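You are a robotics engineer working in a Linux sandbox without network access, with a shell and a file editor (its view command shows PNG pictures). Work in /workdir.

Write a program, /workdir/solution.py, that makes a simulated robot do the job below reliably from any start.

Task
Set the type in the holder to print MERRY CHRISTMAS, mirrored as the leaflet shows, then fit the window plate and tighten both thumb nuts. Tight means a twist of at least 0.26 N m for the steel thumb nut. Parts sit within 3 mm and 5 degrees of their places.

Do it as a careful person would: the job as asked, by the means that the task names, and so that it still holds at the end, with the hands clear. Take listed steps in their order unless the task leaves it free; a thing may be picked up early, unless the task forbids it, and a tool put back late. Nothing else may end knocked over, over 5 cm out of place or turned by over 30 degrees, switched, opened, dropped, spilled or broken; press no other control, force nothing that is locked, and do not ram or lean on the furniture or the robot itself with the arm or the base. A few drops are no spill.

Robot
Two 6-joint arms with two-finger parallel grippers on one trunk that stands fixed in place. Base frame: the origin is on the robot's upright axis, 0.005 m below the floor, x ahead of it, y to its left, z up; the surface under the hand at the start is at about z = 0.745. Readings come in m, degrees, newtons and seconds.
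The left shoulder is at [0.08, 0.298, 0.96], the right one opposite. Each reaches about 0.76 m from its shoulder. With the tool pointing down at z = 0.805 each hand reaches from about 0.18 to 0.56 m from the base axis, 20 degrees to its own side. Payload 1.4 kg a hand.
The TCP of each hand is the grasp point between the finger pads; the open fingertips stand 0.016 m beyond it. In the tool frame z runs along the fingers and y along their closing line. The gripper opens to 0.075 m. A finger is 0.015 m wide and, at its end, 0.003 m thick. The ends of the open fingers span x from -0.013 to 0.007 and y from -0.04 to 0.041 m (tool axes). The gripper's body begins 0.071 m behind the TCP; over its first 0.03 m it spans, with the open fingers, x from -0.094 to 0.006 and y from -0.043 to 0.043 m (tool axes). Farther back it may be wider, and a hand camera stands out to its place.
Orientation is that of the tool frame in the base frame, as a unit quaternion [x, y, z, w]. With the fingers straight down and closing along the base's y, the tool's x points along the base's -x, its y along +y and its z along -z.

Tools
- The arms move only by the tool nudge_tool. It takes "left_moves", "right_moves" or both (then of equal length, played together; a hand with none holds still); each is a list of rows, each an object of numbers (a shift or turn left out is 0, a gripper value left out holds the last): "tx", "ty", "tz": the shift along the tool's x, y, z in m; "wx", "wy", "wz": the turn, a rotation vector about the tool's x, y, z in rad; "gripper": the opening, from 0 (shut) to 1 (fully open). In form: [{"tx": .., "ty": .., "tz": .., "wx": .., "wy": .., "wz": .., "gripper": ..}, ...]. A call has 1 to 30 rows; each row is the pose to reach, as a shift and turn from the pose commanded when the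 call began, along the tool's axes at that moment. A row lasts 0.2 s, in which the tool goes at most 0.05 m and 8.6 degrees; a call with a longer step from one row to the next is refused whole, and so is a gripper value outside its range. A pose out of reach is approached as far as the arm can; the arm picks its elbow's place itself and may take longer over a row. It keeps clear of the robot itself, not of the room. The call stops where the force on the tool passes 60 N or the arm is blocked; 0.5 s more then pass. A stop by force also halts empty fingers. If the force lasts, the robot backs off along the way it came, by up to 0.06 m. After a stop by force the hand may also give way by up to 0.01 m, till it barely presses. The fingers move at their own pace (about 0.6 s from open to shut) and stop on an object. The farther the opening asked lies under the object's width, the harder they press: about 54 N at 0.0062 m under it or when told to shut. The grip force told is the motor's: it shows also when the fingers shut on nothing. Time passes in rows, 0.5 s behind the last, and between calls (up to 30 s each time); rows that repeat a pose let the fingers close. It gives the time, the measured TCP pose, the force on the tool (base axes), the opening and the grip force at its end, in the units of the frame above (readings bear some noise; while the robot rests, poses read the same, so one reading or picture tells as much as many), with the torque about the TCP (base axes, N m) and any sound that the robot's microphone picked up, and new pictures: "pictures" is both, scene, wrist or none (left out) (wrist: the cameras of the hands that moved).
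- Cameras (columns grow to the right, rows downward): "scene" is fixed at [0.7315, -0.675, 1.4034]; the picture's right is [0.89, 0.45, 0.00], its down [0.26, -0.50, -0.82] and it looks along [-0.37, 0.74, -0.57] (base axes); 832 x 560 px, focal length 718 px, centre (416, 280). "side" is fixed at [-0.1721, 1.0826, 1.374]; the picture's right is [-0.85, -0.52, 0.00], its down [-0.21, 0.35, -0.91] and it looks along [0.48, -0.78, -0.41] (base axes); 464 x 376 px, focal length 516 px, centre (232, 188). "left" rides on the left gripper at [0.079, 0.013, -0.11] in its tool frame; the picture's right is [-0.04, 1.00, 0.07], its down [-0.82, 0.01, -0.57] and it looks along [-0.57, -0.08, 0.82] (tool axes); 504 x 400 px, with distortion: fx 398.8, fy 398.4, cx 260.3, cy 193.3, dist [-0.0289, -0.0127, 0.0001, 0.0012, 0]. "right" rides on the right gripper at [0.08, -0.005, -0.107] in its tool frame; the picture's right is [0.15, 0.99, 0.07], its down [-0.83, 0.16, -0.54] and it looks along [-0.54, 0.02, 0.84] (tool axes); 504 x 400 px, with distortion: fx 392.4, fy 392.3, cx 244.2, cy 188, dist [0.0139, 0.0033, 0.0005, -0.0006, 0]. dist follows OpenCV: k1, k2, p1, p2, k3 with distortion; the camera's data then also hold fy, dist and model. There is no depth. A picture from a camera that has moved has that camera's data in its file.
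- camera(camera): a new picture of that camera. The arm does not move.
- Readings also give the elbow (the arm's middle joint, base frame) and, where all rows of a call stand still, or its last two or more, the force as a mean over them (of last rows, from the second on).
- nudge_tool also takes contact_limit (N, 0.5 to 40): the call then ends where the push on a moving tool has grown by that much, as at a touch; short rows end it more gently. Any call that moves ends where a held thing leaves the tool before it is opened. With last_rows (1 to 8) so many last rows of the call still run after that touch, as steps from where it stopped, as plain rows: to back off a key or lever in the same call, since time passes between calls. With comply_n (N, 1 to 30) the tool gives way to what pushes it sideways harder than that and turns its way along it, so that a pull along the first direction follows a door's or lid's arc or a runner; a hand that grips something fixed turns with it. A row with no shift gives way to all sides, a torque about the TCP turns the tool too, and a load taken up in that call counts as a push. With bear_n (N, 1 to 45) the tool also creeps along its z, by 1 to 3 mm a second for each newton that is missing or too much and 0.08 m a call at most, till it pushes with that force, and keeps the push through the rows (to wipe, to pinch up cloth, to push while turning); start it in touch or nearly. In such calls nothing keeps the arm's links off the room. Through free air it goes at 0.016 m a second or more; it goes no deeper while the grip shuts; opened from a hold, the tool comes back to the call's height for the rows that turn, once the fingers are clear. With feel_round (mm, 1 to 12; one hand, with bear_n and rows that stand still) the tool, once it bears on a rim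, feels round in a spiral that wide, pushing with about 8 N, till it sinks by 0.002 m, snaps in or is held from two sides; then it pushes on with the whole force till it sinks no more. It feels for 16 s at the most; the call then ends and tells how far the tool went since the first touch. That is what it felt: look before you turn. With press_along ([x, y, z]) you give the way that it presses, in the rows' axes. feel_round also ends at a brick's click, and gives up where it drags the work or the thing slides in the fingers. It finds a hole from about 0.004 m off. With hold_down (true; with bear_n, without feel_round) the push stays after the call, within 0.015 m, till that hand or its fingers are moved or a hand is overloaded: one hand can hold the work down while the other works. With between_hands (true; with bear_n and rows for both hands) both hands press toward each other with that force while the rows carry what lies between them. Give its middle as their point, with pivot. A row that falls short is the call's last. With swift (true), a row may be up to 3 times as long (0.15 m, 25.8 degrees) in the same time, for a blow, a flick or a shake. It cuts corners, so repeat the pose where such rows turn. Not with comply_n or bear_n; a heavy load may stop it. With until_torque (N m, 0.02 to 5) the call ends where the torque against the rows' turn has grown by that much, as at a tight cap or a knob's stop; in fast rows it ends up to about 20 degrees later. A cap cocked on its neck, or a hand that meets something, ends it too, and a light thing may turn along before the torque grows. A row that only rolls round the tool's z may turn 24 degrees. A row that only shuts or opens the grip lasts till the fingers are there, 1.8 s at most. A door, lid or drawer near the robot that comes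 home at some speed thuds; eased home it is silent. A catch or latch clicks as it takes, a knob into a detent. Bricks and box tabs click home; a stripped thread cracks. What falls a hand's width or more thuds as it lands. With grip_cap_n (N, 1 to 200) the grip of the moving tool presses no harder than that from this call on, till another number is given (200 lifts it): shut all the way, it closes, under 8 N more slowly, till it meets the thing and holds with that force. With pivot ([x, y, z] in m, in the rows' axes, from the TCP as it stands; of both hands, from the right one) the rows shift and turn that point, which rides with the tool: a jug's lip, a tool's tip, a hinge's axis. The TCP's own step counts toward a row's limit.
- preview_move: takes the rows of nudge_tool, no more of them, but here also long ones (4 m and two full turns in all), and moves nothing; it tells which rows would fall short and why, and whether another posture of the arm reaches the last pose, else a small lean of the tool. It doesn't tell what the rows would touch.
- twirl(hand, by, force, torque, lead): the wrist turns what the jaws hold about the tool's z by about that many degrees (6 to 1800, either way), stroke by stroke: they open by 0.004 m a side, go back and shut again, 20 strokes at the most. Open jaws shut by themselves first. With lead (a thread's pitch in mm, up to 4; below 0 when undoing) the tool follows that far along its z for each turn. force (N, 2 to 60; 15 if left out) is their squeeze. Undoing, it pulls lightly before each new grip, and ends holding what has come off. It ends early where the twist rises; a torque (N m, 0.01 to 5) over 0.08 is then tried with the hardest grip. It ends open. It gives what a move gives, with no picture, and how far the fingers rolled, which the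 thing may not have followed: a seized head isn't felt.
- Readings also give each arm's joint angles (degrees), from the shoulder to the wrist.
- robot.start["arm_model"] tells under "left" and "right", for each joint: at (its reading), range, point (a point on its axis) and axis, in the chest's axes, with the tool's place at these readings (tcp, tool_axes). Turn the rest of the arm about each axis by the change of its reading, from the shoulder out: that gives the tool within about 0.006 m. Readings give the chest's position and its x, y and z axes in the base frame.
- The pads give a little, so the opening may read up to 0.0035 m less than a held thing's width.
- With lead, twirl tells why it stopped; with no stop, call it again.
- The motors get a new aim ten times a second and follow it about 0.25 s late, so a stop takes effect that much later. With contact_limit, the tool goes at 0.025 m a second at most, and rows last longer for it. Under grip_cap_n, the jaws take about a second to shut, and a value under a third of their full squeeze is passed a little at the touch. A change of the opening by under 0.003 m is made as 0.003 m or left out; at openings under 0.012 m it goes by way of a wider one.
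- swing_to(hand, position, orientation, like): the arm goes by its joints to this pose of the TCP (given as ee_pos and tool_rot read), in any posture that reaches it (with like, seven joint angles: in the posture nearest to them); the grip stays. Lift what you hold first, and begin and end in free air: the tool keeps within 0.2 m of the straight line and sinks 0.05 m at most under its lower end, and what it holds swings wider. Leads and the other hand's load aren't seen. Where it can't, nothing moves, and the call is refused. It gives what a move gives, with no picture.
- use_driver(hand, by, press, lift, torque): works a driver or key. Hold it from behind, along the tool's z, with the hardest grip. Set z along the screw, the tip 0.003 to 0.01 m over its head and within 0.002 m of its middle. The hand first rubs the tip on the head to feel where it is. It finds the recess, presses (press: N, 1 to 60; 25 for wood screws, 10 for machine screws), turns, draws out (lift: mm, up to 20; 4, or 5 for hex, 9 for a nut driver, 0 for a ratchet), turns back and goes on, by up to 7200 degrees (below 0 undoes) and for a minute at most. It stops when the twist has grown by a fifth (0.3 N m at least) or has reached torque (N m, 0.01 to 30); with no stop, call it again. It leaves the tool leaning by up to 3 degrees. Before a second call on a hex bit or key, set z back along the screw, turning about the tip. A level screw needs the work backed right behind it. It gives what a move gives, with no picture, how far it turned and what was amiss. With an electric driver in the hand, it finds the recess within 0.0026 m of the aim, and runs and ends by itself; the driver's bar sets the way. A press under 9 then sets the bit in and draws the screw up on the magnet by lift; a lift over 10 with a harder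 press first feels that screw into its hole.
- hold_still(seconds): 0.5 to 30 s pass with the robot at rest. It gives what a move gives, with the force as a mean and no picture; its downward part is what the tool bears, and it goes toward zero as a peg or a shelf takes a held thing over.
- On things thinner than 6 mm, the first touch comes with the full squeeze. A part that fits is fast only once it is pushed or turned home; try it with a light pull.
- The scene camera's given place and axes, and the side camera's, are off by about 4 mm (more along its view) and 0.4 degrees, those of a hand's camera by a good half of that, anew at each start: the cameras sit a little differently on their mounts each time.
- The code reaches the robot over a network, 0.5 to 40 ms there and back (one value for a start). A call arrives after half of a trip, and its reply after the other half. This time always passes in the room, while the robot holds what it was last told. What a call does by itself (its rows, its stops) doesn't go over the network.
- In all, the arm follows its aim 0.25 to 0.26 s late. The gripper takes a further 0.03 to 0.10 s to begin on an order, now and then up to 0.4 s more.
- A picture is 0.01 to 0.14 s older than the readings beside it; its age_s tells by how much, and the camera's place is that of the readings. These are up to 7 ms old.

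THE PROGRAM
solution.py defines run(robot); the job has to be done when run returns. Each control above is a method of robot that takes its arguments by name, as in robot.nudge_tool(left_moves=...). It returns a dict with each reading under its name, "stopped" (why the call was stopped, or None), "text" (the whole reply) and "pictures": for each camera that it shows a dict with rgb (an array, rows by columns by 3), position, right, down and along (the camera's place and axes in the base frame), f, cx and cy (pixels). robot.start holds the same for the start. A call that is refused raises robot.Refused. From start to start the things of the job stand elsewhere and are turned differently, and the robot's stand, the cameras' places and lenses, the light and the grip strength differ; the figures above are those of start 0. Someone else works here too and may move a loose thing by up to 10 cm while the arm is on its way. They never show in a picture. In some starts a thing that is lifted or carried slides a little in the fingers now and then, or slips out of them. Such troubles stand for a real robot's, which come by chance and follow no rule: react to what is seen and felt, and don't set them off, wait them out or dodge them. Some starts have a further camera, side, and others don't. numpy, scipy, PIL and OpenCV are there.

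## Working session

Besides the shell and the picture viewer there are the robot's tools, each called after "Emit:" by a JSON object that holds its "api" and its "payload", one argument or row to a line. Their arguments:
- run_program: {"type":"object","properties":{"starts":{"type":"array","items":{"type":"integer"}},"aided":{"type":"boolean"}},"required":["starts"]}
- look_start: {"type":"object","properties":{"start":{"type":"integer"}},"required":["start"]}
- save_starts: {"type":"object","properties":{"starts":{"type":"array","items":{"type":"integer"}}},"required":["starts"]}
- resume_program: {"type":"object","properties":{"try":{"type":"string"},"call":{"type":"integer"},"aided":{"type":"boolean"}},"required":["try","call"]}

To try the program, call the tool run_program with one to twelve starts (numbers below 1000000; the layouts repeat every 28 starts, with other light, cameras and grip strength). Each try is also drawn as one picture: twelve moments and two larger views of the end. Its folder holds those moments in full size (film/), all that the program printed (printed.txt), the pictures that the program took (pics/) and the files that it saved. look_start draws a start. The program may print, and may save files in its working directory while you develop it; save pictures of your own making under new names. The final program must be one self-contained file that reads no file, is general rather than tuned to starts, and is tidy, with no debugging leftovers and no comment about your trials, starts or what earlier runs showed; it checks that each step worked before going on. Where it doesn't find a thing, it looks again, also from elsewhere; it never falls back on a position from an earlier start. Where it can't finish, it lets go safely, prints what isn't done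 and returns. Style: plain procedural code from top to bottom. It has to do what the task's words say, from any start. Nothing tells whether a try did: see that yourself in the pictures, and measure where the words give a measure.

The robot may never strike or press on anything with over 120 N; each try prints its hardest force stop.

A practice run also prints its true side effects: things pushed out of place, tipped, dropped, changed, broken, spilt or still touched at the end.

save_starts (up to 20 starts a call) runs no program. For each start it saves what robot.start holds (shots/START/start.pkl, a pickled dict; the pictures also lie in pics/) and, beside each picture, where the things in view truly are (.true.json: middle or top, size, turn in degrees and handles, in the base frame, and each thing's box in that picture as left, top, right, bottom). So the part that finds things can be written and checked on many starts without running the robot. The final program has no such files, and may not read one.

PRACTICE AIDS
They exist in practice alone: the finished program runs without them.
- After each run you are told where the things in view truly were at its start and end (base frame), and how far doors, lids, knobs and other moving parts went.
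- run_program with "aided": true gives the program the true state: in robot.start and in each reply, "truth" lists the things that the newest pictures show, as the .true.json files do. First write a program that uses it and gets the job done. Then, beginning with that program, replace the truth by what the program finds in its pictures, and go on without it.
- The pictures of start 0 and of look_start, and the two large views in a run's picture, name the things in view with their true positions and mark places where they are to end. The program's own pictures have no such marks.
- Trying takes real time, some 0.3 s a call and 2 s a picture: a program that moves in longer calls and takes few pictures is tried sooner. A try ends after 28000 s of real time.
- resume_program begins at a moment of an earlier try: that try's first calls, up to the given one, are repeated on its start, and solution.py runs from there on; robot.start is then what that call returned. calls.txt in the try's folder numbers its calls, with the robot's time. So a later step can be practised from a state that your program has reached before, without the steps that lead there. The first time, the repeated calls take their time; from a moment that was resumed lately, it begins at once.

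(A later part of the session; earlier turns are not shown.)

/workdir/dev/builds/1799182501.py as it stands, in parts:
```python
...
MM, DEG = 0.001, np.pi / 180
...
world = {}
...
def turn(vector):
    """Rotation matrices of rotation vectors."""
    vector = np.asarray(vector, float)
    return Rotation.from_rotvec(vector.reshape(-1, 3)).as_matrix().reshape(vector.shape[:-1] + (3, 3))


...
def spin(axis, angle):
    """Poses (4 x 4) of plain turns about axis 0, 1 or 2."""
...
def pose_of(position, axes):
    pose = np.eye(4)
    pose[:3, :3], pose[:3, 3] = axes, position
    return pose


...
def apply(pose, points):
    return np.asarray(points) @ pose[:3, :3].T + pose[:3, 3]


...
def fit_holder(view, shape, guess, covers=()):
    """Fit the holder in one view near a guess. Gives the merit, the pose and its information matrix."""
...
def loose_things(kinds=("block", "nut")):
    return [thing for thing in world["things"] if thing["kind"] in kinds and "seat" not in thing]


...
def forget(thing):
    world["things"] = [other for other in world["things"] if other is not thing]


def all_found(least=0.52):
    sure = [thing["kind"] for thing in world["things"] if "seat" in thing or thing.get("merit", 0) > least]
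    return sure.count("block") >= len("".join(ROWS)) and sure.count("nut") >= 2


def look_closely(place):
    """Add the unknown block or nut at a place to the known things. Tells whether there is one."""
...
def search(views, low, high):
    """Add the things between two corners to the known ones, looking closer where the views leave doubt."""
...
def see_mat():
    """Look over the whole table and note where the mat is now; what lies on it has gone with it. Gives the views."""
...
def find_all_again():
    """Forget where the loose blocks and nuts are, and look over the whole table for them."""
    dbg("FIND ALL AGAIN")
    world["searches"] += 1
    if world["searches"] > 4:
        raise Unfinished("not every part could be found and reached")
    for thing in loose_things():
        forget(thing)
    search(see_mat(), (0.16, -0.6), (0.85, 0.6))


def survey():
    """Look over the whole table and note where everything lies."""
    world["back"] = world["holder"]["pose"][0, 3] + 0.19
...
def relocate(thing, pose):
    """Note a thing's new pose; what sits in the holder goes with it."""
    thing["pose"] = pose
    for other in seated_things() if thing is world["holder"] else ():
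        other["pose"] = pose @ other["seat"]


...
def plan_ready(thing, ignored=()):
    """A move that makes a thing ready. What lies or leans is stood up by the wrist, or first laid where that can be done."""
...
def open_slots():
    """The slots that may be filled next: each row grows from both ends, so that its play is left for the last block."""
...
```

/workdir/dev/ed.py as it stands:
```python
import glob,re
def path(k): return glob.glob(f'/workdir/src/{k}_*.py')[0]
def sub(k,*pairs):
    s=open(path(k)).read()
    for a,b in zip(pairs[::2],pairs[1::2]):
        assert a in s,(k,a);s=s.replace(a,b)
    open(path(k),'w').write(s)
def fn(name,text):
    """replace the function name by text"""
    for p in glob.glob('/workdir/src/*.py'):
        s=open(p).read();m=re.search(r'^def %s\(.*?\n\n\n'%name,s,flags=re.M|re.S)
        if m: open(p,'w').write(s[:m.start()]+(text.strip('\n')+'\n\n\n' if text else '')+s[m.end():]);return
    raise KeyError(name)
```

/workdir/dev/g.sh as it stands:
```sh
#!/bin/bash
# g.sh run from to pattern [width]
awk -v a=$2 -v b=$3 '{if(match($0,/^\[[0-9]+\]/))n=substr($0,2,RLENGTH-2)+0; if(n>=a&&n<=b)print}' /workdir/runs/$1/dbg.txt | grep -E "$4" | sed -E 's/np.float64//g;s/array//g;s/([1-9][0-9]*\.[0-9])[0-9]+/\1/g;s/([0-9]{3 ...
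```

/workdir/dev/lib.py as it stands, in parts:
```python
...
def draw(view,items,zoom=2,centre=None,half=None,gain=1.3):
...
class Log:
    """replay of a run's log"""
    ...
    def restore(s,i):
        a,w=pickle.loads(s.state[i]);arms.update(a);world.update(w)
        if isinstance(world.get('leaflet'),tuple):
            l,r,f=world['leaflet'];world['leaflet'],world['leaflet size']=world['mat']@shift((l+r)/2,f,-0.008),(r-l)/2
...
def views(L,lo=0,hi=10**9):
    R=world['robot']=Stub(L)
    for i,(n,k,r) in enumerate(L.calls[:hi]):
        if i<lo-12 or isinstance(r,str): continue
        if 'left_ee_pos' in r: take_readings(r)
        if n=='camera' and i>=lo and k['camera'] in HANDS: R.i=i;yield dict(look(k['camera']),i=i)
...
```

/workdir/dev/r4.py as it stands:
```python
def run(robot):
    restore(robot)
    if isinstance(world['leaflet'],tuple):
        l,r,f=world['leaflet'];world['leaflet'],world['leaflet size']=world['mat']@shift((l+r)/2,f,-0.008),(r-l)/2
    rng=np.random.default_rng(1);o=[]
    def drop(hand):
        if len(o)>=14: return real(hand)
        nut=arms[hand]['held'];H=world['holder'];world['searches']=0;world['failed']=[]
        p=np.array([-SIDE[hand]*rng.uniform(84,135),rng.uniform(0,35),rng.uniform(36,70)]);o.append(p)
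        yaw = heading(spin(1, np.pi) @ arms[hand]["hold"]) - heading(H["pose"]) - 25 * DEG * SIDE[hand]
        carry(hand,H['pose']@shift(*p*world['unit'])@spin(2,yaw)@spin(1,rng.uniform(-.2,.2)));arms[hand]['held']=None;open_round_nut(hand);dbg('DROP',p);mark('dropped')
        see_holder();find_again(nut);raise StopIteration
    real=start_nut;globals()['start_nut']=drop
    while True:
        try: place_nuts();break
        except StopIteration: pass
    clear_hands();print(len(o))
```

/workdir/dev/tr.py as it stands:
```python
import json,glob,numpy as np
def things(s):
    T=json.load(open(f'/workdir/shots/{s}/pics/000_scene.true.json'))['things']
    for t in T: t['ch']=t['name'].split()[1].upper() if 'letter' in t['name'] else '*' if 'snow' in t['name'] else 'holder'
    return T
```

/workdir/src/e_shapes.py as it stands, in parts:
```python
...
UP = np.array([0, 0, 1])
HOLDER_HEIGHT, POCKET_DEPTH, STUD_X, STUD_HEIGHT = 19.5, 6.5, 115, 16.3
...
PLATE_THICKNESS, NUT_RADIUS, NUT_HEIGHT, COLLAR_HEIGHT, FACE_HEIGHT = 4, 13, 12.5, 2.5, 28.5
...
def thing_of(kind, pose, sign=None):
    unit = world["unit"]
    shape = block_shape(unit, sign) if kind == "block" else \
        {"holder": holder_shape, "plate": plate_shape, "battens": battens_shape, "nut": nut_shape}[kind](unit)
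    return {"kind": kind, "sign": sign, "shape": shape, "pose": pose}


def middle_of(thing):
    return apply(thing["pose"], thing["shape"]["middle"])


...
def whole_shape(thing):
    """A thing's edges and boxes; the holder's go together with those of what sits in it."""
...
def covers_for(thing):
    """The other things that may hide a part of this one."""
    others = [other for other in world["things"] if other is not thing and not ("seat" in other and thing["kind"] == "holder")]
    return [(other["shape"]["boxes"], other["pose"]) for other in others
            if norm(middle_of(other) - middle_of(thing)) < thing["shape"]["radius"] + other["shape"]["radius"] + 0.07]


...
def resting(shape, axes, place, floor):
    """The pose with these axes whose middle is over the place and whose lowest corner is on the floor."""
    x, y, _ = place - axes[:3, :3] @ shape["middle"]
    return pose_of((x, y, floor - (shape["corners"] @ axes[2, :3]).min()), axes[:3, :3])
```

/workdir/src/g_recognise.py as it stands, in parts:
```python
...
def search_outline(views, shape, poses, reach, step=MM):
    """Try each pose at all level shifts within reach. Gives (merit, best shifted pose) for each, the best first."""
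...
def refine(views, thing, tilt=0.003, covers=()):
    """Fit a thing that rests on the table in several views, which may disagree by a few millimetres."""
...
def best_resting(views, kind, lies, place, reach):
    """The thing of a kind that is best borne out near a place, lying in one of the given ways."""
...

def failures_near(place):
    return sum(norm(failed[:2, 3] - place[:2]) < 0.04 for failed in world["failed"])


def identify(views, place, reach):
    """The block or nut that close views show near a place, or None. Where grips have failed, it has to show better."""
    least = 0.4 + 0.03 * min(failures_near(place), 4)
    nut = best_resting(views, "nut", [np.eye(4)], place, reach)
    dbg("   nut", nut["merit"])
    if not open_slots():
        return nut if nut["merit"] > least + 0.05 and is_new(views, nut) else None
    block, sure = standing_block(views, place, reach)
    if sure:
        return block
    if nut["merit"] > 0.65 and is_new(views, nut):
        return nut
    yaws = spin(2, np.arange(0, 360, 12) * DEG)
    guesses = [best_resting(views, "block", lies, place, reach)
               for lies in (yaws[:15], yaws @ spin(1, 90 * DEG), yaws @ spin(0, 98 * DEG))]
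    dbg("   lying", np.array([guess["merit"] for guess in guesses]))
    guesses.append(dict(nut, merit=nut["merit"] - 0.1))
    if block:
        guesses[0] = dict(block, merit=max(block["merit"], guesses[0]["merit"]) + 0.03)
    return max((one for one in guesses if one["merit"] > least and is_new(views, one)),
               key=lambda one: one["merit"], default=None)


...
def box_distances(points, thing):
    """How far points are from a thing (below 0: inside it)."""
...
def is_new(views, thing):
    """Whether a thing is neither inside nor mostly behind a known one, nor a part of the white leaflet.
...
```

```bash
cd /workdir; cat src/k_arrange.py
```

```text
# ---------------------------------------------------------------- bringing things within easy reach

def ready_poses(thing):
    """Poses on free spots from which a thing can go straight to its place in the holder, and their costs."""
    if thing["kind"] == "plate":
        return plate_stages(thing)
    if thing["kind"] == "nut":
        return handy_poses(thing, np.eye(4), [(hand, upright_grips(thing)[0]) for hand in HANDS if not nut_of(hand)])
    return handy_poses(thing, np.eye(4), zip(HANDS, setting_grips(thing)[::3]))


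def laid_flat(block):
    """The attitude of a block on the side that it leans to."""
    sides = [spin(1, 90 * DEG), spin(1, -90 * DEG), spin(0, 98 * DEG), spin(0, -98 * DEG)]
    return max(sides, key=lambda side: side[2, :3] @ block["pose"][2, :3])


def plan_ready(thing, ignored=()):
    """A move that makes a thing ready. What lies or leans is stood up by the wrist, or first laid where that can be done."""
    if thing["kind"] == "plate":
        grips = bar_grips(thing) + corner_grips(thing)
        return plan_move(thing, grips, *ready_poses(thing), ignored=[*ignored, *beneath_plate()])
    grips, (goals, costs), level = carrying_grips(thing), ready_poses(thing), thing["pose"][2, 2]
    if thing["kind"] == "nut" or not is_lying(thing):
        attitude = laid_flat(thing) if thing["kind"] == "block" and level < 0.87 else thing["pose"]
        others, dearer = spot_poses(thing, attitude)
        return plan_move(thing, grips, np.vstack([goals, others]), np.r_[costs, dearer + 4], ignored=ignored)
    alignment = np.array([-pose[:3, 2] @ thing["pose"][:3, 2] for pose, _, _ in grips])
    axis, corners = np.abs(thing["pose"][2, :2]).argmin(), thing["shape"]["corners"]
    angles = np.array([0, 1, -1, 2, -2]) * (11, 8)[axis] * DEG
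    tilts = [above(tilt, -apply(tilt, corners)[:, 2].min()) for tilt in spin(axis, angles)]
    plan = plan_move(thing, [one for one, along in zip(grips, alignment) if along > 0.4 and one[2] < 2.5],
                     np.vstack([goals @ tilt for tilt in tilts]), (costs + 3 * np.abs(angles)[:, None]).ravel(),
                     ignored=ignored)
    steep = sorted((one for one, along in zip(grips, alignment) if along > 0.62), key=lambda one: one[2])[:3]
    goals, costs = handy_poses(thing, laid_flat(thing), itertools.product(HANDS, steep))
    return plan or plan_move(thing, grips, goals, costs, ignored=ignored)


def shunt(thing, plan):
    """Move a thing to a free spot and make sure how it lies afterwards."""
    there = take(thing, plan) and put_down(plan["hand"], plan["goal"])
    if not there or thing["kind"] == "block" and not thing["sign"] and not is_lying(thing):
        find_again(thing)
    mark("shunted")


def rake(thing):
    """Lay the shut fingers, turned on their side, over a thing at the end of the reach and draw it nearer.

    The mat may slide a little with it."""
    hand = min(HANDS, key=lambda hand: norm(middle_of(thing) - SHOULDER[hand]))
    outward = (middle_of(thing) - SHOULDER[hand]) * [1, 1, 0] / distance_out(thing)
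    yaw, top = np.arctan2(outward[1], outward[0]), apply(thing["pose"], thing["shape"]["corners"])[:, 2].max()
    point, back = np.r_[middle_of(thing)[:2], top], shift(*-0.035 * outward)
    grips = [(tool_pose(point + past * MM * outward, yaw + aside * DEG, pitch * DEG) @ spin(2, roll * DEG) @ shift(*-TIP), 0,
              abs(aside) / 20 + pitch / 8 - past / 2) for past in (18, 13, 8)
             for aside in (-20, -10, 0, 10, 20) for pitch in range(41, 68, 2) for roll in (-100, -85, -65, 65, 85, 100)]
    pose = next((pose for _, _, pose, _ in reachable_grips(grips, [hand]) if readings_for(hand, pose)[1] > 8 * DEG
                 and min(hand_room(hand, one, 0, [thing]) for one in (pose, back @ pose)) > 0.002), None)
    if pose is None:
        return False
    own = inv(thing["pose"]) @ pose
    dbg("RAKE", thing["kind"], middle_of(thing) / MM, readings_for(hand, pose)[0] / DEG)
    world["failed"].append(pose)
    work_with(hand)
    travel(hand, above(pose, 0.05), FULL_OPENING)
    if confirm(look(hand), thing):
        grip(hand, 0)
        glide(hand, thing["pose"] @ own, 0.006)
        path = readings_for(hand, np.linspace(tool(hand), back @ tool(hand), 8))[0]
        load = -4 * jacobian(hand, path[0], TIP)[2] / STIFFNESS
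        follow(hand, np.vstack([np.linspace(path[0], path[0] + load, 5), path + load]))
        glide(hand, above(tool(hand), 0.05))
        drawn = shift(*-0.02 * outward) @ thing["pose"]
        see_mat()
        see_holder()
        thing["pose"] = drawn
    find_again(thing)
    mark("raked")
    return True


def make_ready(things):
    """Do one move toward making one of the things ready, if need be by taking away what hems it in."""
    for thing in things:
        plan = plan_ready(thing)
        cost = plan["cost"] if plan else np.inf
        others = [one for one in loose_things() + loose_things(["plate"]) if one is not thing]
        freer = cost > 2 and plan_ready(thing, others)
        if freer and freer["cost"] < cost - 1.5:
            points = hand_places(freer["hand"], thing["pose"] @ freer["grip"], freer["width"] + GAPE)
            for other in others:
                move = box_distances(points, other).min() < 0.006 and plan_ready(other)
                if move and move["cost"] < cost:
                    thing, plan, cost = other, move, move["cost"]
        stuck = not plan or failures_near(middle_of(thing)) % 4 == 3
        if stuck and thing["kind"] != "plate" and distance_out(thing) > 0.6 and rake(thing):
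            return True
        if plan:
            shunt(thing, plan)
            return True
    return False


def stud_place(side, height):
    return np.array([side * STUD_X, 0, height]) * world["unit"]


def holder_goal():
    """A pose of the holder, wholly on the mat or wholly before it, at which upright hands reach all of it."""
    mat, edge = world["mat"], -world["mat size"][1]
    poses = []
    for across, floor in ((edge + 0.042, MAT_TOP), (edge - 0.064, TABLE_TOP)):
        pose = mat @ shift(0, across, floor - MAT_TOP + HOLDER_HEIGHT * world["unit"])
        poses.append(pose @ shift(-pose[1, 3] / pose[1, 0]))
    on_mat, before = poses
    return shift(max(0.4 - on_mat[0, 3], 0)) @ on_mat if on_mat[0, 3] < 0.43 else shift(min(0.39 - before[0, 3], 0)) @ before


def holder_way(goal):
    """Poses of the holder, two centimetres apart, from where it is to the goal."""
    start = world["holder"]["pose"]
    step = offset(goal, start)
    return [displaced(start, step * share) for share in np.linspace(0, 1, 3 + int(norm(step[:3]) / 0.02))]


def slide_holder(goal):
    """Take the holder by its studs, one in each hand, and walk it to the goal just above the mat."""
    holder, plans = world["holder"], []
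    for hand in HANDS:
        stud = apply(holder["pose"], stud_place(-SIDE[hand], 11))
        grips = [(grip_pose(stud, spin(2, yaw * DEG)[:3, 1], pitch * DEG), 0.012, pitch * DEG)
                 for yaw in range(-60, 61, 15) for pitch in range(0, 56, 5)]
        plans.append(plan_move(holder, grips, goal[None], hands=[hand]))
    if not all(plans):
        raise Unfinished("the holder is out of reach")
    work_with(HANDS[0])
    holding = [plan["hand"] for plan in plans if close_on(holder, plan, 20)]
    if len(holding) == 2:
        carrying = {hand: inv(holder["pose"]) @ tool(hand) for hand in HANDS}
        height = max(holder["pose"][2, 3], goal[2, 3]) + 0.012
        for pose in [above(pose, height - pose[2, 3]) for pose in holder_way(goal)] + [goal]:
            if all(arms[hand]["width"] > 0.002 for hand in HANDS):
                for hand in HANDS:
                    glide(hand, pose @ carrying[hand], 0.015)
                relocate(holder, pose)
    for hand in holding:
        let_go(hand)


def see_holder():
    """Look at the whole holder from above and note where it is. Gives the view."""
    holder = world["holder"]
    hand = max(HANDS, key=lambda hand: norm(offset(rest_pose(hand), tool(hand))[:3]))
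    for reach in (0.12, 0.2, 0):
        for view in close_views(apply(holder["pose"], holder["shape"]["corners"]), 1, hand):
            score, pose, _ = fit_holder(view, whole_shape(holder), holder["pose"], covers_for(holder))
            if score > 0.45:
                covers = [(thing["shape"]["boxes"], pose @ thing["seat"]) for thing in seated_things()] + covers_for(holder)
                relocate(holder, fit([view], holder["shape"], pose, np.repeat((0.001, 0.002), 3), (2.5, 1.5), covers)[0])
                return view
        if reach:
            place = holder["pose"][:2, 3]
            views = views_of_area(np.maximum(place - reach, (0.2, -0.5)), place + reach)[:5]
            poses = holder["pose"] @ spin(2, np.arange(-45, 46, 1.5) * DEG)
            shape = whole_shape(holder)
            relocate(holder, search_outline(views, dict(shape, edges=shape["edges"][::4]), poses, reach, 0.002)[0][1])
    raise Unfinished("the holder was lost from sight")


def bring_holder_near():
    """Clear a way for the holder and move it to where the hands can work on it."""
    holder, goal = world["holder"], holder_goal()
    for _ in range(30):
        if np.all(np.abs(offset(goal, holder["pose"])) < (0.025, 0.035, 0.005, 2.5 * DEG, 2.5 * DEG, 10 * DEG)):
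            world["reserved"] = []
            return
        world["reserved"] = [dict(holder, pose=pose) for pose in holder_way(goal)[1:]]
        in_way = [thing for thing in loose_things() if min(
            box_distances(apply(thing["pose"], thing["shape"]["corners"]), one).min() for one in world["reserved"]) < 0.014]
        dbg("IN WAY", [thing["sign"] for thing in in_way], goal[:3, 3])
        if not in_way:
            slide_holder(goal)
            see_holder()
            mark("slid")
        elif not make_ready(in_way):
            break
    raise Unfinished("the holder could not be brought within reach")
```

```bash
cd /workdir/dev; cat > d1.py <<'E'
from lib import *
L=Log('058_start165');print(sorted(L.state))
ims=[]
for st,lo,hi,place in ((38,41,49,(481,89,760)),(79,81,88,(436,84.3,760))):
    L.restore(st);place=np.array(place)*MM
    V0=list(views(L,st,lo));
    H=world['holder']
    for v in V0:
        s,p,_=fit_holder(v,whole_shape(H),H['pose'],covers_for(H));print('holder',s);relocate(H,p)
    for n in loose_things(): forget(n)
    V=list(views(L,lo,hi));print(len(V))
    shape=thing_of('nut',None)['shape'];res=[]
    for h in (-27,-19.5,0,4):
        for tw,ang in [(0,0)]+[(a,b) for a in range(0,360,45) for b in (12,25)]:
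            slope=pose_of(np.zeros(3),turn(np.cross(UP,spin(2,tw*DEG)[:3,0])*ang*DEG))
            p=resting(shape,slope,place,H['pose'][2,3]+h*world['unit'])
            m,p=search_outline(V,shape,[p],0.028)[0]
            t=refine(V,thing_of('nut',p),0.1)
            res.append((t['merit'],m,h,tw,ang,t))
    res.sort(key=lambda r:-r[0])
    for r in res[:5]:
        t=r[-1];print(np.round(r[:-1],2),apply(inv(H['pose']),t['pose'][:3,3])/world['unit'],np.arccos(t['pose'][2,2])/DEG,is_new(V,t))
    t=res[0][-1]
    ims+=[draw(v,[(shape,t['pose'])],3,middle_of(t),70) for v in V]
cv2.imwrite('/tmp/a.png',np.vstack([np.hstack(ims[:3]),np.hstack(ims[3:6])]))
E
python d1.py
```

```text
[27, 38, 64, 79]
sight 0.674 [-3.75 -4.9  -0.08 -0.12  0.04  0.43]
holder 0.6735836894301194
3
   hole 0.822
[  0.81   0.66 -19.5    0.    25.  ] [-111.94   52.45  -15.44] 28.659436819027825 True
   hole 0.827
[  0.81   0.49 -27.   315.    25.  ] [-111.13   54.23  -20.93] 26.814053415611323 True
   hole 0.816
[  0.8    0.61 -27.     0.    25.  ] [-110.97   54.81  -22.59] 26.26149698162866 True
   hole 0.818
[  0.74   0.5  -19.5  315.    12.  ] [-111.49   53.28  -17.32] 25.831295552942453 True
   hole 0.824
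[  0.7    0.48 -19.5  315.    25.  ] [-113.41   52.68  -14.28] 27.184992280354113 True
sight 0.666 [ 2.26  1.6  -1.13 -0.01 -0.01  0.33]
holder 0.666009543577497
3
   hole 0.823
[  0.74   0.52   0.   315.    25.  ] [-99.32   8.     5.23] 28.318851245387087 True
   hole 0.813
[  0.73   0.45   4.   270.    25.  ] [-100.57    6.4    10.18] 29.808194050230526 True
   hole 0.809
[  0.72   0.53   4.   315.    25.  ] [-100.44    6.61    9.57] 29.678226589303673 True
   hole 0.825
[  0.71   0.44   0.   270.    25.  ] [-99.42   7.84   5.69] 28.69432475336519 True
[  0.63   0.48   0.   315.    12.  ] [-99.34   8.38   4.55] 25.769473386564478 False
```

View /tmp/a.png

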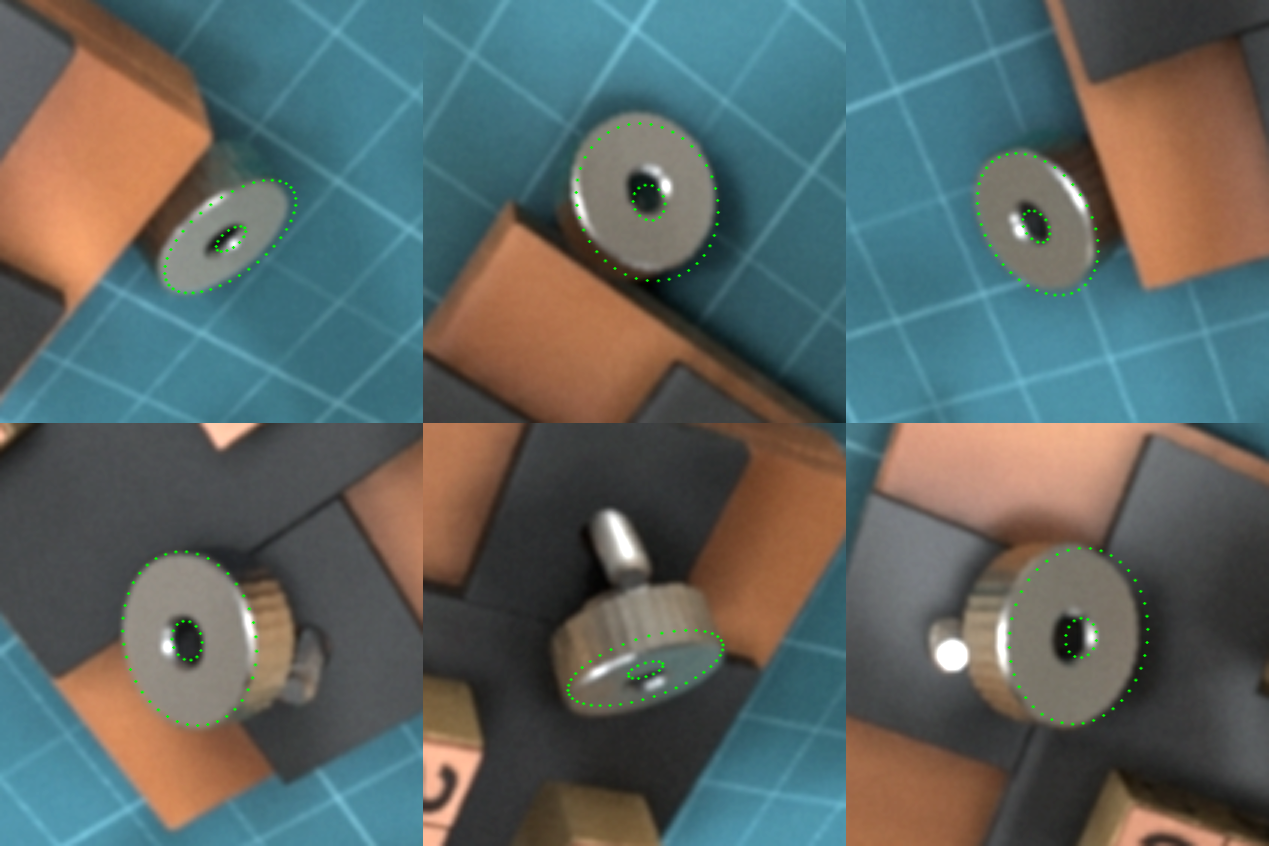

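```bash
cd /workdir/dev; cp -r ../src /tmp/src_before_lean; python - <<'E'
from ed import *
sub('g','''def failures_near(place):''','''def best_nut(views, place, reach):
    """The nut that is best borne out near a place. At the holder it may lean, or lie on the plate or the type."""
    holder, nuts = world["holder"], [best_resting(views, "nut", [np.eye(4)], place, reach)]
    if not open_slots() and box_distances(place, holder) < 0.04:
        lies = [np.eye(4)] + [spin(2, yaw * DEG) @ spin(1, lean * DEG) for yaw in range(0, 360, 30) for lean in (14, 28, 45)]
        for height in (-HOLDER_HEIGHT, PLATE_THICKNESS - 1, FACE_HEIGHT - POCKET_DEPTH):
            poses = [resting(nuts[0]["shape"], lie, place, holder["pose"][2, 3] + height * world["unit"]) for lie in lies]
            guesses = [refine(views, thing_of("nut", pose), 0.1)
                       for _, pose in search_outline(views, nuts[0]["shape"], poses, reach)[:2]]
            nuts += [nut for nut in guesses if nut["merit"] > max(nuts[0]["merit"] + 0.06, 0.55) and is_new(views, nut)]
    return max(nuts, key=lambda nut: nut["merit"])


def failures_near(place):''',
'''    nut = best_resting(views, "nut", [np.eye(4)], place, reach)
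    dbg''','''    nut = best_nut(views, place, reach)
    dbg''')
sub('h','''    search(see_mat(), (0.16, -0.6), (0.85, 0.6))
''','''    search(see_mat(), (0.16, -0.6), (0.85, 0.6))
    for x, y in itertools.product((-112, 112, -56, 56, 0), (-28, 28)):
        if not open_slots() and not all_found():
            look_closely(apply(world["holder"]["pose"], np.array([x, y, 8]) * world["unit"]))
''')
E
cat > d2.py <<'E'
from lib import *
L=Log('058_start165')
for st,lo,hi,place in ((38,41,49,(481,89,760)),(79,81,88,(436,84.3,760)),(79,100,105,(398,166,760))):
    L.restore(st);place=np.array(place)*MM
    H=world['holder']
    for v in list(views(L,st,st+3)):
        s,p,_=fit_holder(v,whole_shape(H),H['pose'],covers_for(H));relocate(H,p)
    for n in loose_things(): forget(n)
    V=list(views(L,lo,hi));t0=time.time()
    t=identify(V,place,0.028);print(len(V),time.time()-t0)
    if t: print(t['merit'],apply(inv(H['pose']),t['pose'][:3,3])/world['unit'],np.arccos(t['pose'][2,2])/DEG)
    if t:
        world['things'].append(t);p=plan_ready(t);print(p and (p['hand'],p['cost'],p['goal'],(t['pose']@p['grip'])))
E
python d2.py
```

```text
sight 0.674 [-3.75 -4.9  -0.08 -0.12  0.04  0.43]
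   hole 0.823
   hole 0.827
   nut 0.81
   hole 0.827
3 0.34633636474609375
0.8103169221319747 [-111.98   52.29  -14.92] 28.820943271924538
('left', np.float64(0.8919357765151292), array([[ 0.77,  0.64,  0.  ,  0.38],
       [-0.64,  0.77,  0.  ,  0.22],
       [ 0.  ,  0.  ,  1.  ,  0.74],
       [ 0.  ,  0.  ,  0.  ,  1.  ]]), array([[-0.99,  0.1 ,  0.09,  0.48],
       [ 0.1 ,  0.99, -0.01,  0.09],
       [-0.09,  0.  , -1.  ,  0.77],
       [ 0.  ,  0.  ,  0.  ,  1.  ]]))
sight 0.666 [ 2.26  1.6  -1.13 -0.01 -0.01  0.33]
   hole 0.814
   hole 0.821
   nut 0.749
   hole 0.814
3 0.40534496307373047
0.7494686723752403 [-99.93   7.02   7.86] 29.21964771516235
('left', np.float64(2.729316996648298), array([[ 0.77,  0.64,  0.  ,  0.38],
       [-0.64,  0.77,  0.  ,  0.28],
       [ 0.  ,  0.  ,  1.  ,  0.74],
       [ 0.  ,  0.  ,  0.  ,  1.  ]]), array([[-0.5 ,  0.87,  0.  ,  0.44],
       [ 0.87,  0.5 , -0.  ,  0.08],
       [-0.  , -0.  , -1.  ,  0.79],
       [ 0.  ,  0.  ,  0.  ,  1.  ]]))
sight 0.666 [ 2.26  1.6  -1.13 -0.01 -0.01  0.33]
   nut 0.144
2 0.05911064147949219
```

```bash
cd /workdir; sed -i 's/rng=np.random.default_rng(1)/rng=np.random.default_rng(1)/; s/p=np.array(\[-SIDE\[hand\]\*rng.uniform(84,135),rng.uniform(0,35),rng.uniform(36,70)\]);/p=np.array([-SIDE[hand]*rng.uniform(84,135),rng.uniform(0,35),rng.uniform(36,70)]) if len(o)<8 else np.array([-SIDE[hand]*rng.uniform(40,110),rng.uniform(-30,35),rng.uniform(40,70)]);/' dev/r4.py; sed -i "s/world\['searches'\]=0/world['searches']=2*0/" dev/r4.py; python dev/build.py dev/r4.py state=052_start165:1119; cat dev/build.py; cat dev/logwrap.py
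```

```text
2829 lines
"""build.py [final] [extra.py] [state=RUN:CALL ...]"""
import sys,glob,re,pickle,base64,zlib
s=''.join(open(f).read() for f in sorted(glob.glob('/workdir/src/*.py')))
if 'final' in sys.argv:
    s=re.sub(r'^ *(dbg|mark)\(.*\n','',s,flags=re.M).rstrip()+'\n'
else:
    S={}
    for a in sys.argv[1:]:
        if a.startswith('state='):
            r,c=a[6:].split(':');S[a[6:]]=base64.b64encode(zlib.compress(pickle.load(open(f'/workdir/runs/{r}/log.pkl','rb'))[2][int(c)]))
        else: s+=open(a).read()
    if S: s+=f'''
def restore(robot):
    import pickle,base64,zlib
    S={{k:pickle.loads(zlib.decompress(base64.b64decode(v))) for k,v in {S!r}.items()}}
    r=robot.hold_still(seconds=0.5)
    k=min(S,key=lambda k:sum(norm(forward(h,S[k][0][h]['q'])[:3,3]-r[h+'_ee_pos']) for h in HANDS))
    a,w=S[k];arms.update(a);world.update(w);world['robot']=robot;take_readings(r);return k
'''
    import time,os;os.makedirs('/workdir/dev/builds',exist_ok=True);b=str(int(time.time()));open(f'/workdir/dev/builds/{b}.py','w').write(''.join(open(f).read() for f in sorted(glob.glob('/workdir/src/*.py'))))
    s+=open('/workdir/dev/logwrap.py').read()+f'_BUILD={b!r}\n'
compile(s,'solution.py','exec');open('/workdir/solution.py','w').write(s);print(len(s.splitlines()),'lines')

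# ---- development logging
import pickle as _pk, time as _tm, traceback as _tb, builtins as _bi
_LOG=[];_STATE={};_TXT=open('dbg.txt','w',buffering=1);_PF=open('pics.bin','wb')
def _put(b):
    o=_PF.tell();_PF.write(b.tobytes());return (o,len(b))
def dbg(*a):
    with np.printoptions(precision=2,suppress=True,linewidth=200):
        _TXT.write('[%d] '%len(_LOG)+' '.join('%.3g'%x if isinstance(x,(float,np.floating)) else str(x) for x in a)+'\n')
class _Rec:
    def __init__(s,r): s._r=r;s.start=r.start;s.Refused=r.Refused
    def __getattr__(s,n):
        def f(**k):
            try: r=getattr(s._r,n)(**k)
            except s._r.Refused as e:
                _LOG.append((n,k,str(e)));dbg('REFUSED',n,e);raise
            _LOG.append((n,k,_pack(r)))
            if r.get('stopped'): dbg('STOPPED',r['stopped'])
            odd={a:b for a,b in r.items() if not a.startswith(('left_','right_','chest','left joints allow','right joints allow')) and a not in('stopped','text','pictures','clock','taken','truth')}
            if odd: dbg('SAID',n,odd)
            return r
        return f
def _pack(r):
    d={a:b for a,b in r.items() if a not in('text','pictures','truth')}
    d['pictures']={k:dict(c,rgb=_put(cv2.imencode('.png',c['rgb'])[1])) for k,c in r.get('pictures',{}).items()}
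    return d
def mark(name):
    _STATE[len(_LOG)]=_pk.dumps((arms,{k:v for k,v in world.items() if k not in('robot','views')}));dbg('MARK',name)
_run=run
def run(robot):
    t=_tm.time();c=_tm.process_time()
    import sys;M=sys.monitoring;hit=set();me=run.__code__.co_filename
    def line(c,n):
        if c.co_filename==me: hit.add(n)
        return M.DISABLE
    M.use_tool_id(4,'cov');M.register_callback(4,M.events.LINE,line);M.set_events(4,M.events.LINE)
    try: _run(_Rec(robot))
    except Exception: dbg(_tb.format_exc());_bi.print(_tb.format_exc()[-300:])
    _bi.print('real %.0f cpu %.0f MB %d'%(_tm.time()-t,_tm.process_time()-c,__import__('resource').getrusage(0).ru_maxrss/1024))
    open('cov.txt','w').write(_BUILD+' '+' '.join(map(str,sorted(hit))))
    _pk.dump((_pack(robot.start),_LOG,_STATE),open('log.pkl','wb'));_PF.close()
```

Emit:
{"api": "resume_program", "payload": {
  "try": "052_start165",
  "call": 1119,
  "aided": true
}}

```text
start 165: the simulator could not run this start; take another
```

```bash
cd /workdir; ls -la runs | tail -4; ls -la runs/059* 2>/dev/null | head; df -h /workdir /tmp | cat; free -m; tail -5 runs/059*/dbg.txt
```

```text
drwxr-xr-x   4 agent agent  4096 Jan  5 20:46 057_start176
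drwxr-xr-x   4 agent agent  4096 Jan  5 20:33 057_start177
drwxr-xr-x   4 agent agent  4096 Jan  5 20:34 057_start178
drwxr-xr-x   4 agent agent  4096 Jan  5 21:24 058_start165
Filesystem      Size  Used Avail Use% Mounted on
/dev/vda        252G   24G   58G  30% /
/dev/vda        252G   24G   58G  30% /
               total        used        free      shared  buff/cache   available
Mem:            3984         449        3315          13         513        3534
Swap:              0           0           0tail: cannot open 'runs/059*/dbg.txt' for reading: No such file or directory
```

```bash
cd /workdir; grep -H "MARK fitting the plate\|MARK nut" runs/052_*/dbg.txt | head -40; ps aux --sort=-rss | head -5 | cut -c1-200
```

```text
runs/052_start159/dbg.txt:[898] MARK fitting the plate
runs/052_start159/dbg.txt:[928] MARK nut
runs/052_start159/dbg.txt:[979] MARK nut
runs/052_start160/dbg.txt:[927] MARK fitting the plate
runs/052_start160/dbg.txt:[966] MARK nut
runs/052_start160/dbg.txt:[1044] MARK nut
runs/052_start161/dbg.txt:[951] MARK fitting the plate
runs/052_start161/dbg.txt:[981] MARK nut
runs/052_start161/dbg.txt:[1016] MARK nut
runs/052_start162/dbg.txt:[850] MARK fitting the plate
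runs/052_start162/dbg.txt:[889] MARK nut
runs/052_start162/dbg.txt:[927] MARK nut
runs/052_start163/dbg.txt:[859] MARK fitting the plate
runs/052_start163/dbg.txt:[901] MARK nut
runs/052_start163/dbg.txt:[936] MARK nut
runs/052_start164/dbg.txt:[961] MARK fitting the plate
runs/052_start164/dbg.txt:[983] MARK nut
runs/052_start164/dbg.txt:[1022] MARK nut
runs/052_start165/dbg.txt:[1024] MARK fitting the plate
runs/052_start165/dbg.txt:[1090] MARK nut
runs/052_start165/dbg.txt:[1164] MARK nut
runs/052_start166/dbg.txt:[1041] MARK fitting the plate
runs/052_start166/dbg.txt:[1065] MARK nut
runs/052_start166/dbg.txt:[1107] MARK nut
runs/052_start167/dbg.txt:[840] MARK fitting the plate
runs/052_start167/dbg.txt:[869] MARK nut
runs/052_start167/dbg.txt:[929] MARK nut
runs/052_start168/dbg.txt:[971] MARK fitting the plate
runs/052_start168/dbg.txt:[995] MARK nut
runs/052_start168/dbg.txt:[1441] MARK nut
USER       PID %CPU %MEM    VSZ   RSS TTY      STAT START   TIME COMMAND
root         1  0.6  0.3  68160 15956 ?        S<Ll Jan04  11:33 /process_api --firecracker-init --addr 0.0.0.0:2024 --max-ws-buffer-size 32768 --block-local-connections --log-vsock-port 5002 --contro
agent     3908  0.0  0.1   7112  4176 ?        R    21:29   0:00 ps aux --sort=-rss
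agent      450  0.0  0.0   6228  3628 ?        Ss   Jan04   0:01 bash /dev/fd/3
```

```bash
cd /workdir; python dev/build.py dev/r4.py state=052_start162:889
```

```text
2829 lines
```

Emit:
{"api": "resume_program", "payload": {
  "try": "052_start162",
  "call": 889,
  "aided": true
}}

```text
start 162: the program ran to its end; ended at 3246 s after 831 calls; force stops 0; side effects: none; picture: runs/060_start162/film.png
truly, at the start (base frame, m): wooden type holder middle [0.565, -0.162, 0.758], turned -88.0 degrees; snowflake type block middle [0.639, -0.336, 0.754], turned -158.0 degrees; letter m type block middle [0.433, -0.102, 0.746], turned -45.0 degrees; letter e type block middle [0.536, -0.435, 0.754], turned 69.0 degrees; letter r type block middle [0.351, 0.155, 0.746], turned 50.0 degrees; letter r type block middle [0.567, 0.032, 0.754], turned 37.0 degrees; letter y type block middle [0.365, -0.439, 0.746], turned 82.0 degrees; snowflake type block middle [0.394, -0.093, 0.746], turned -9.0 degrees; letter c type block middle [0.665, 0.225, 0.746], turned -150.0 degrees; letter h type block middle [0.353, -0.086, 0.746], turned -162.0 degrees; letter r type block middle [0.416, 0.159, 0.746], turned -164.0 degrees; letter i type block middle [0.37, -0.282, 0.746], turned 142.0 degrees; letter s type block middle [0.345, -0.022, 0.746], turned 136.0 degrees; letter t type block middle [0.418, -0.328, 0.746], turned -20.0 degrees; letter m type block middle [0.425, -0.032, 0.746], turned -63.0 degrees; letter a type block middle [0.482, -0.186, 0.754], turned 174.0 degrees
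truly, at the end (base frame, m): wooden type holder middle [0.396, -0.001, 0.75], turned -94.0 degrees; snowflake type block middle [0.421, 0.049, 0.759], turned -94.0 degrees; letter m type block middle [0.414, -0.038, 0.759], turned -94.0 degrees; letter e type block middle [0.416, -0.021, 0.759], turned -94.0 degrees; letter r type block middle [0.418, 0.014, 0.759], turned -94.0 degrees; letter r type block middle [0.417, -0.003, 0.759], turned -94.0 degrees; letter y type block middle [0.42, 0.032, 0.759], turned -94.0 degrees; snowflake type block middle [0.413, -0.055, 0.759], turned -94.0 degrees; letter c type block middle [0.37, -0.07, 0.759], turned -94.0 degrees; letter h type block middle [0.371, -0.053, 0.759], turned -94.0 degrees; letter r type block middle [0.372, -0.036, 0.759], turned -94.0 degrees; letter i type block middle [0.374, -0.019, 0.759], turned -94.0 degrees; letter s type block middle [0.381, 0.069, 0.759], turned -94.0 degrees; letter t type block middle [0.376, 0.017, 0.759], turned -94.0 degrees; letter m type block middle [0.377, 0.034, 0.759], turned -94.0 degrees; letter a type block middle [0.379, 0.051, 0.759], turned -94.0 degrees
;break
         ~~~~~~~~~~^^
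  File "solution.py", line 2575, in place_nuts
    find_all_again()
    ~~~~~~~~~~~~~~^^
  File "solution.py", line 1444, in find_all_again
    raise Unfinished("not every part could be found and reached")
<run_path>.Unfinished: not every part could be found and reached

real 1414 cpu 34 MB 321
```

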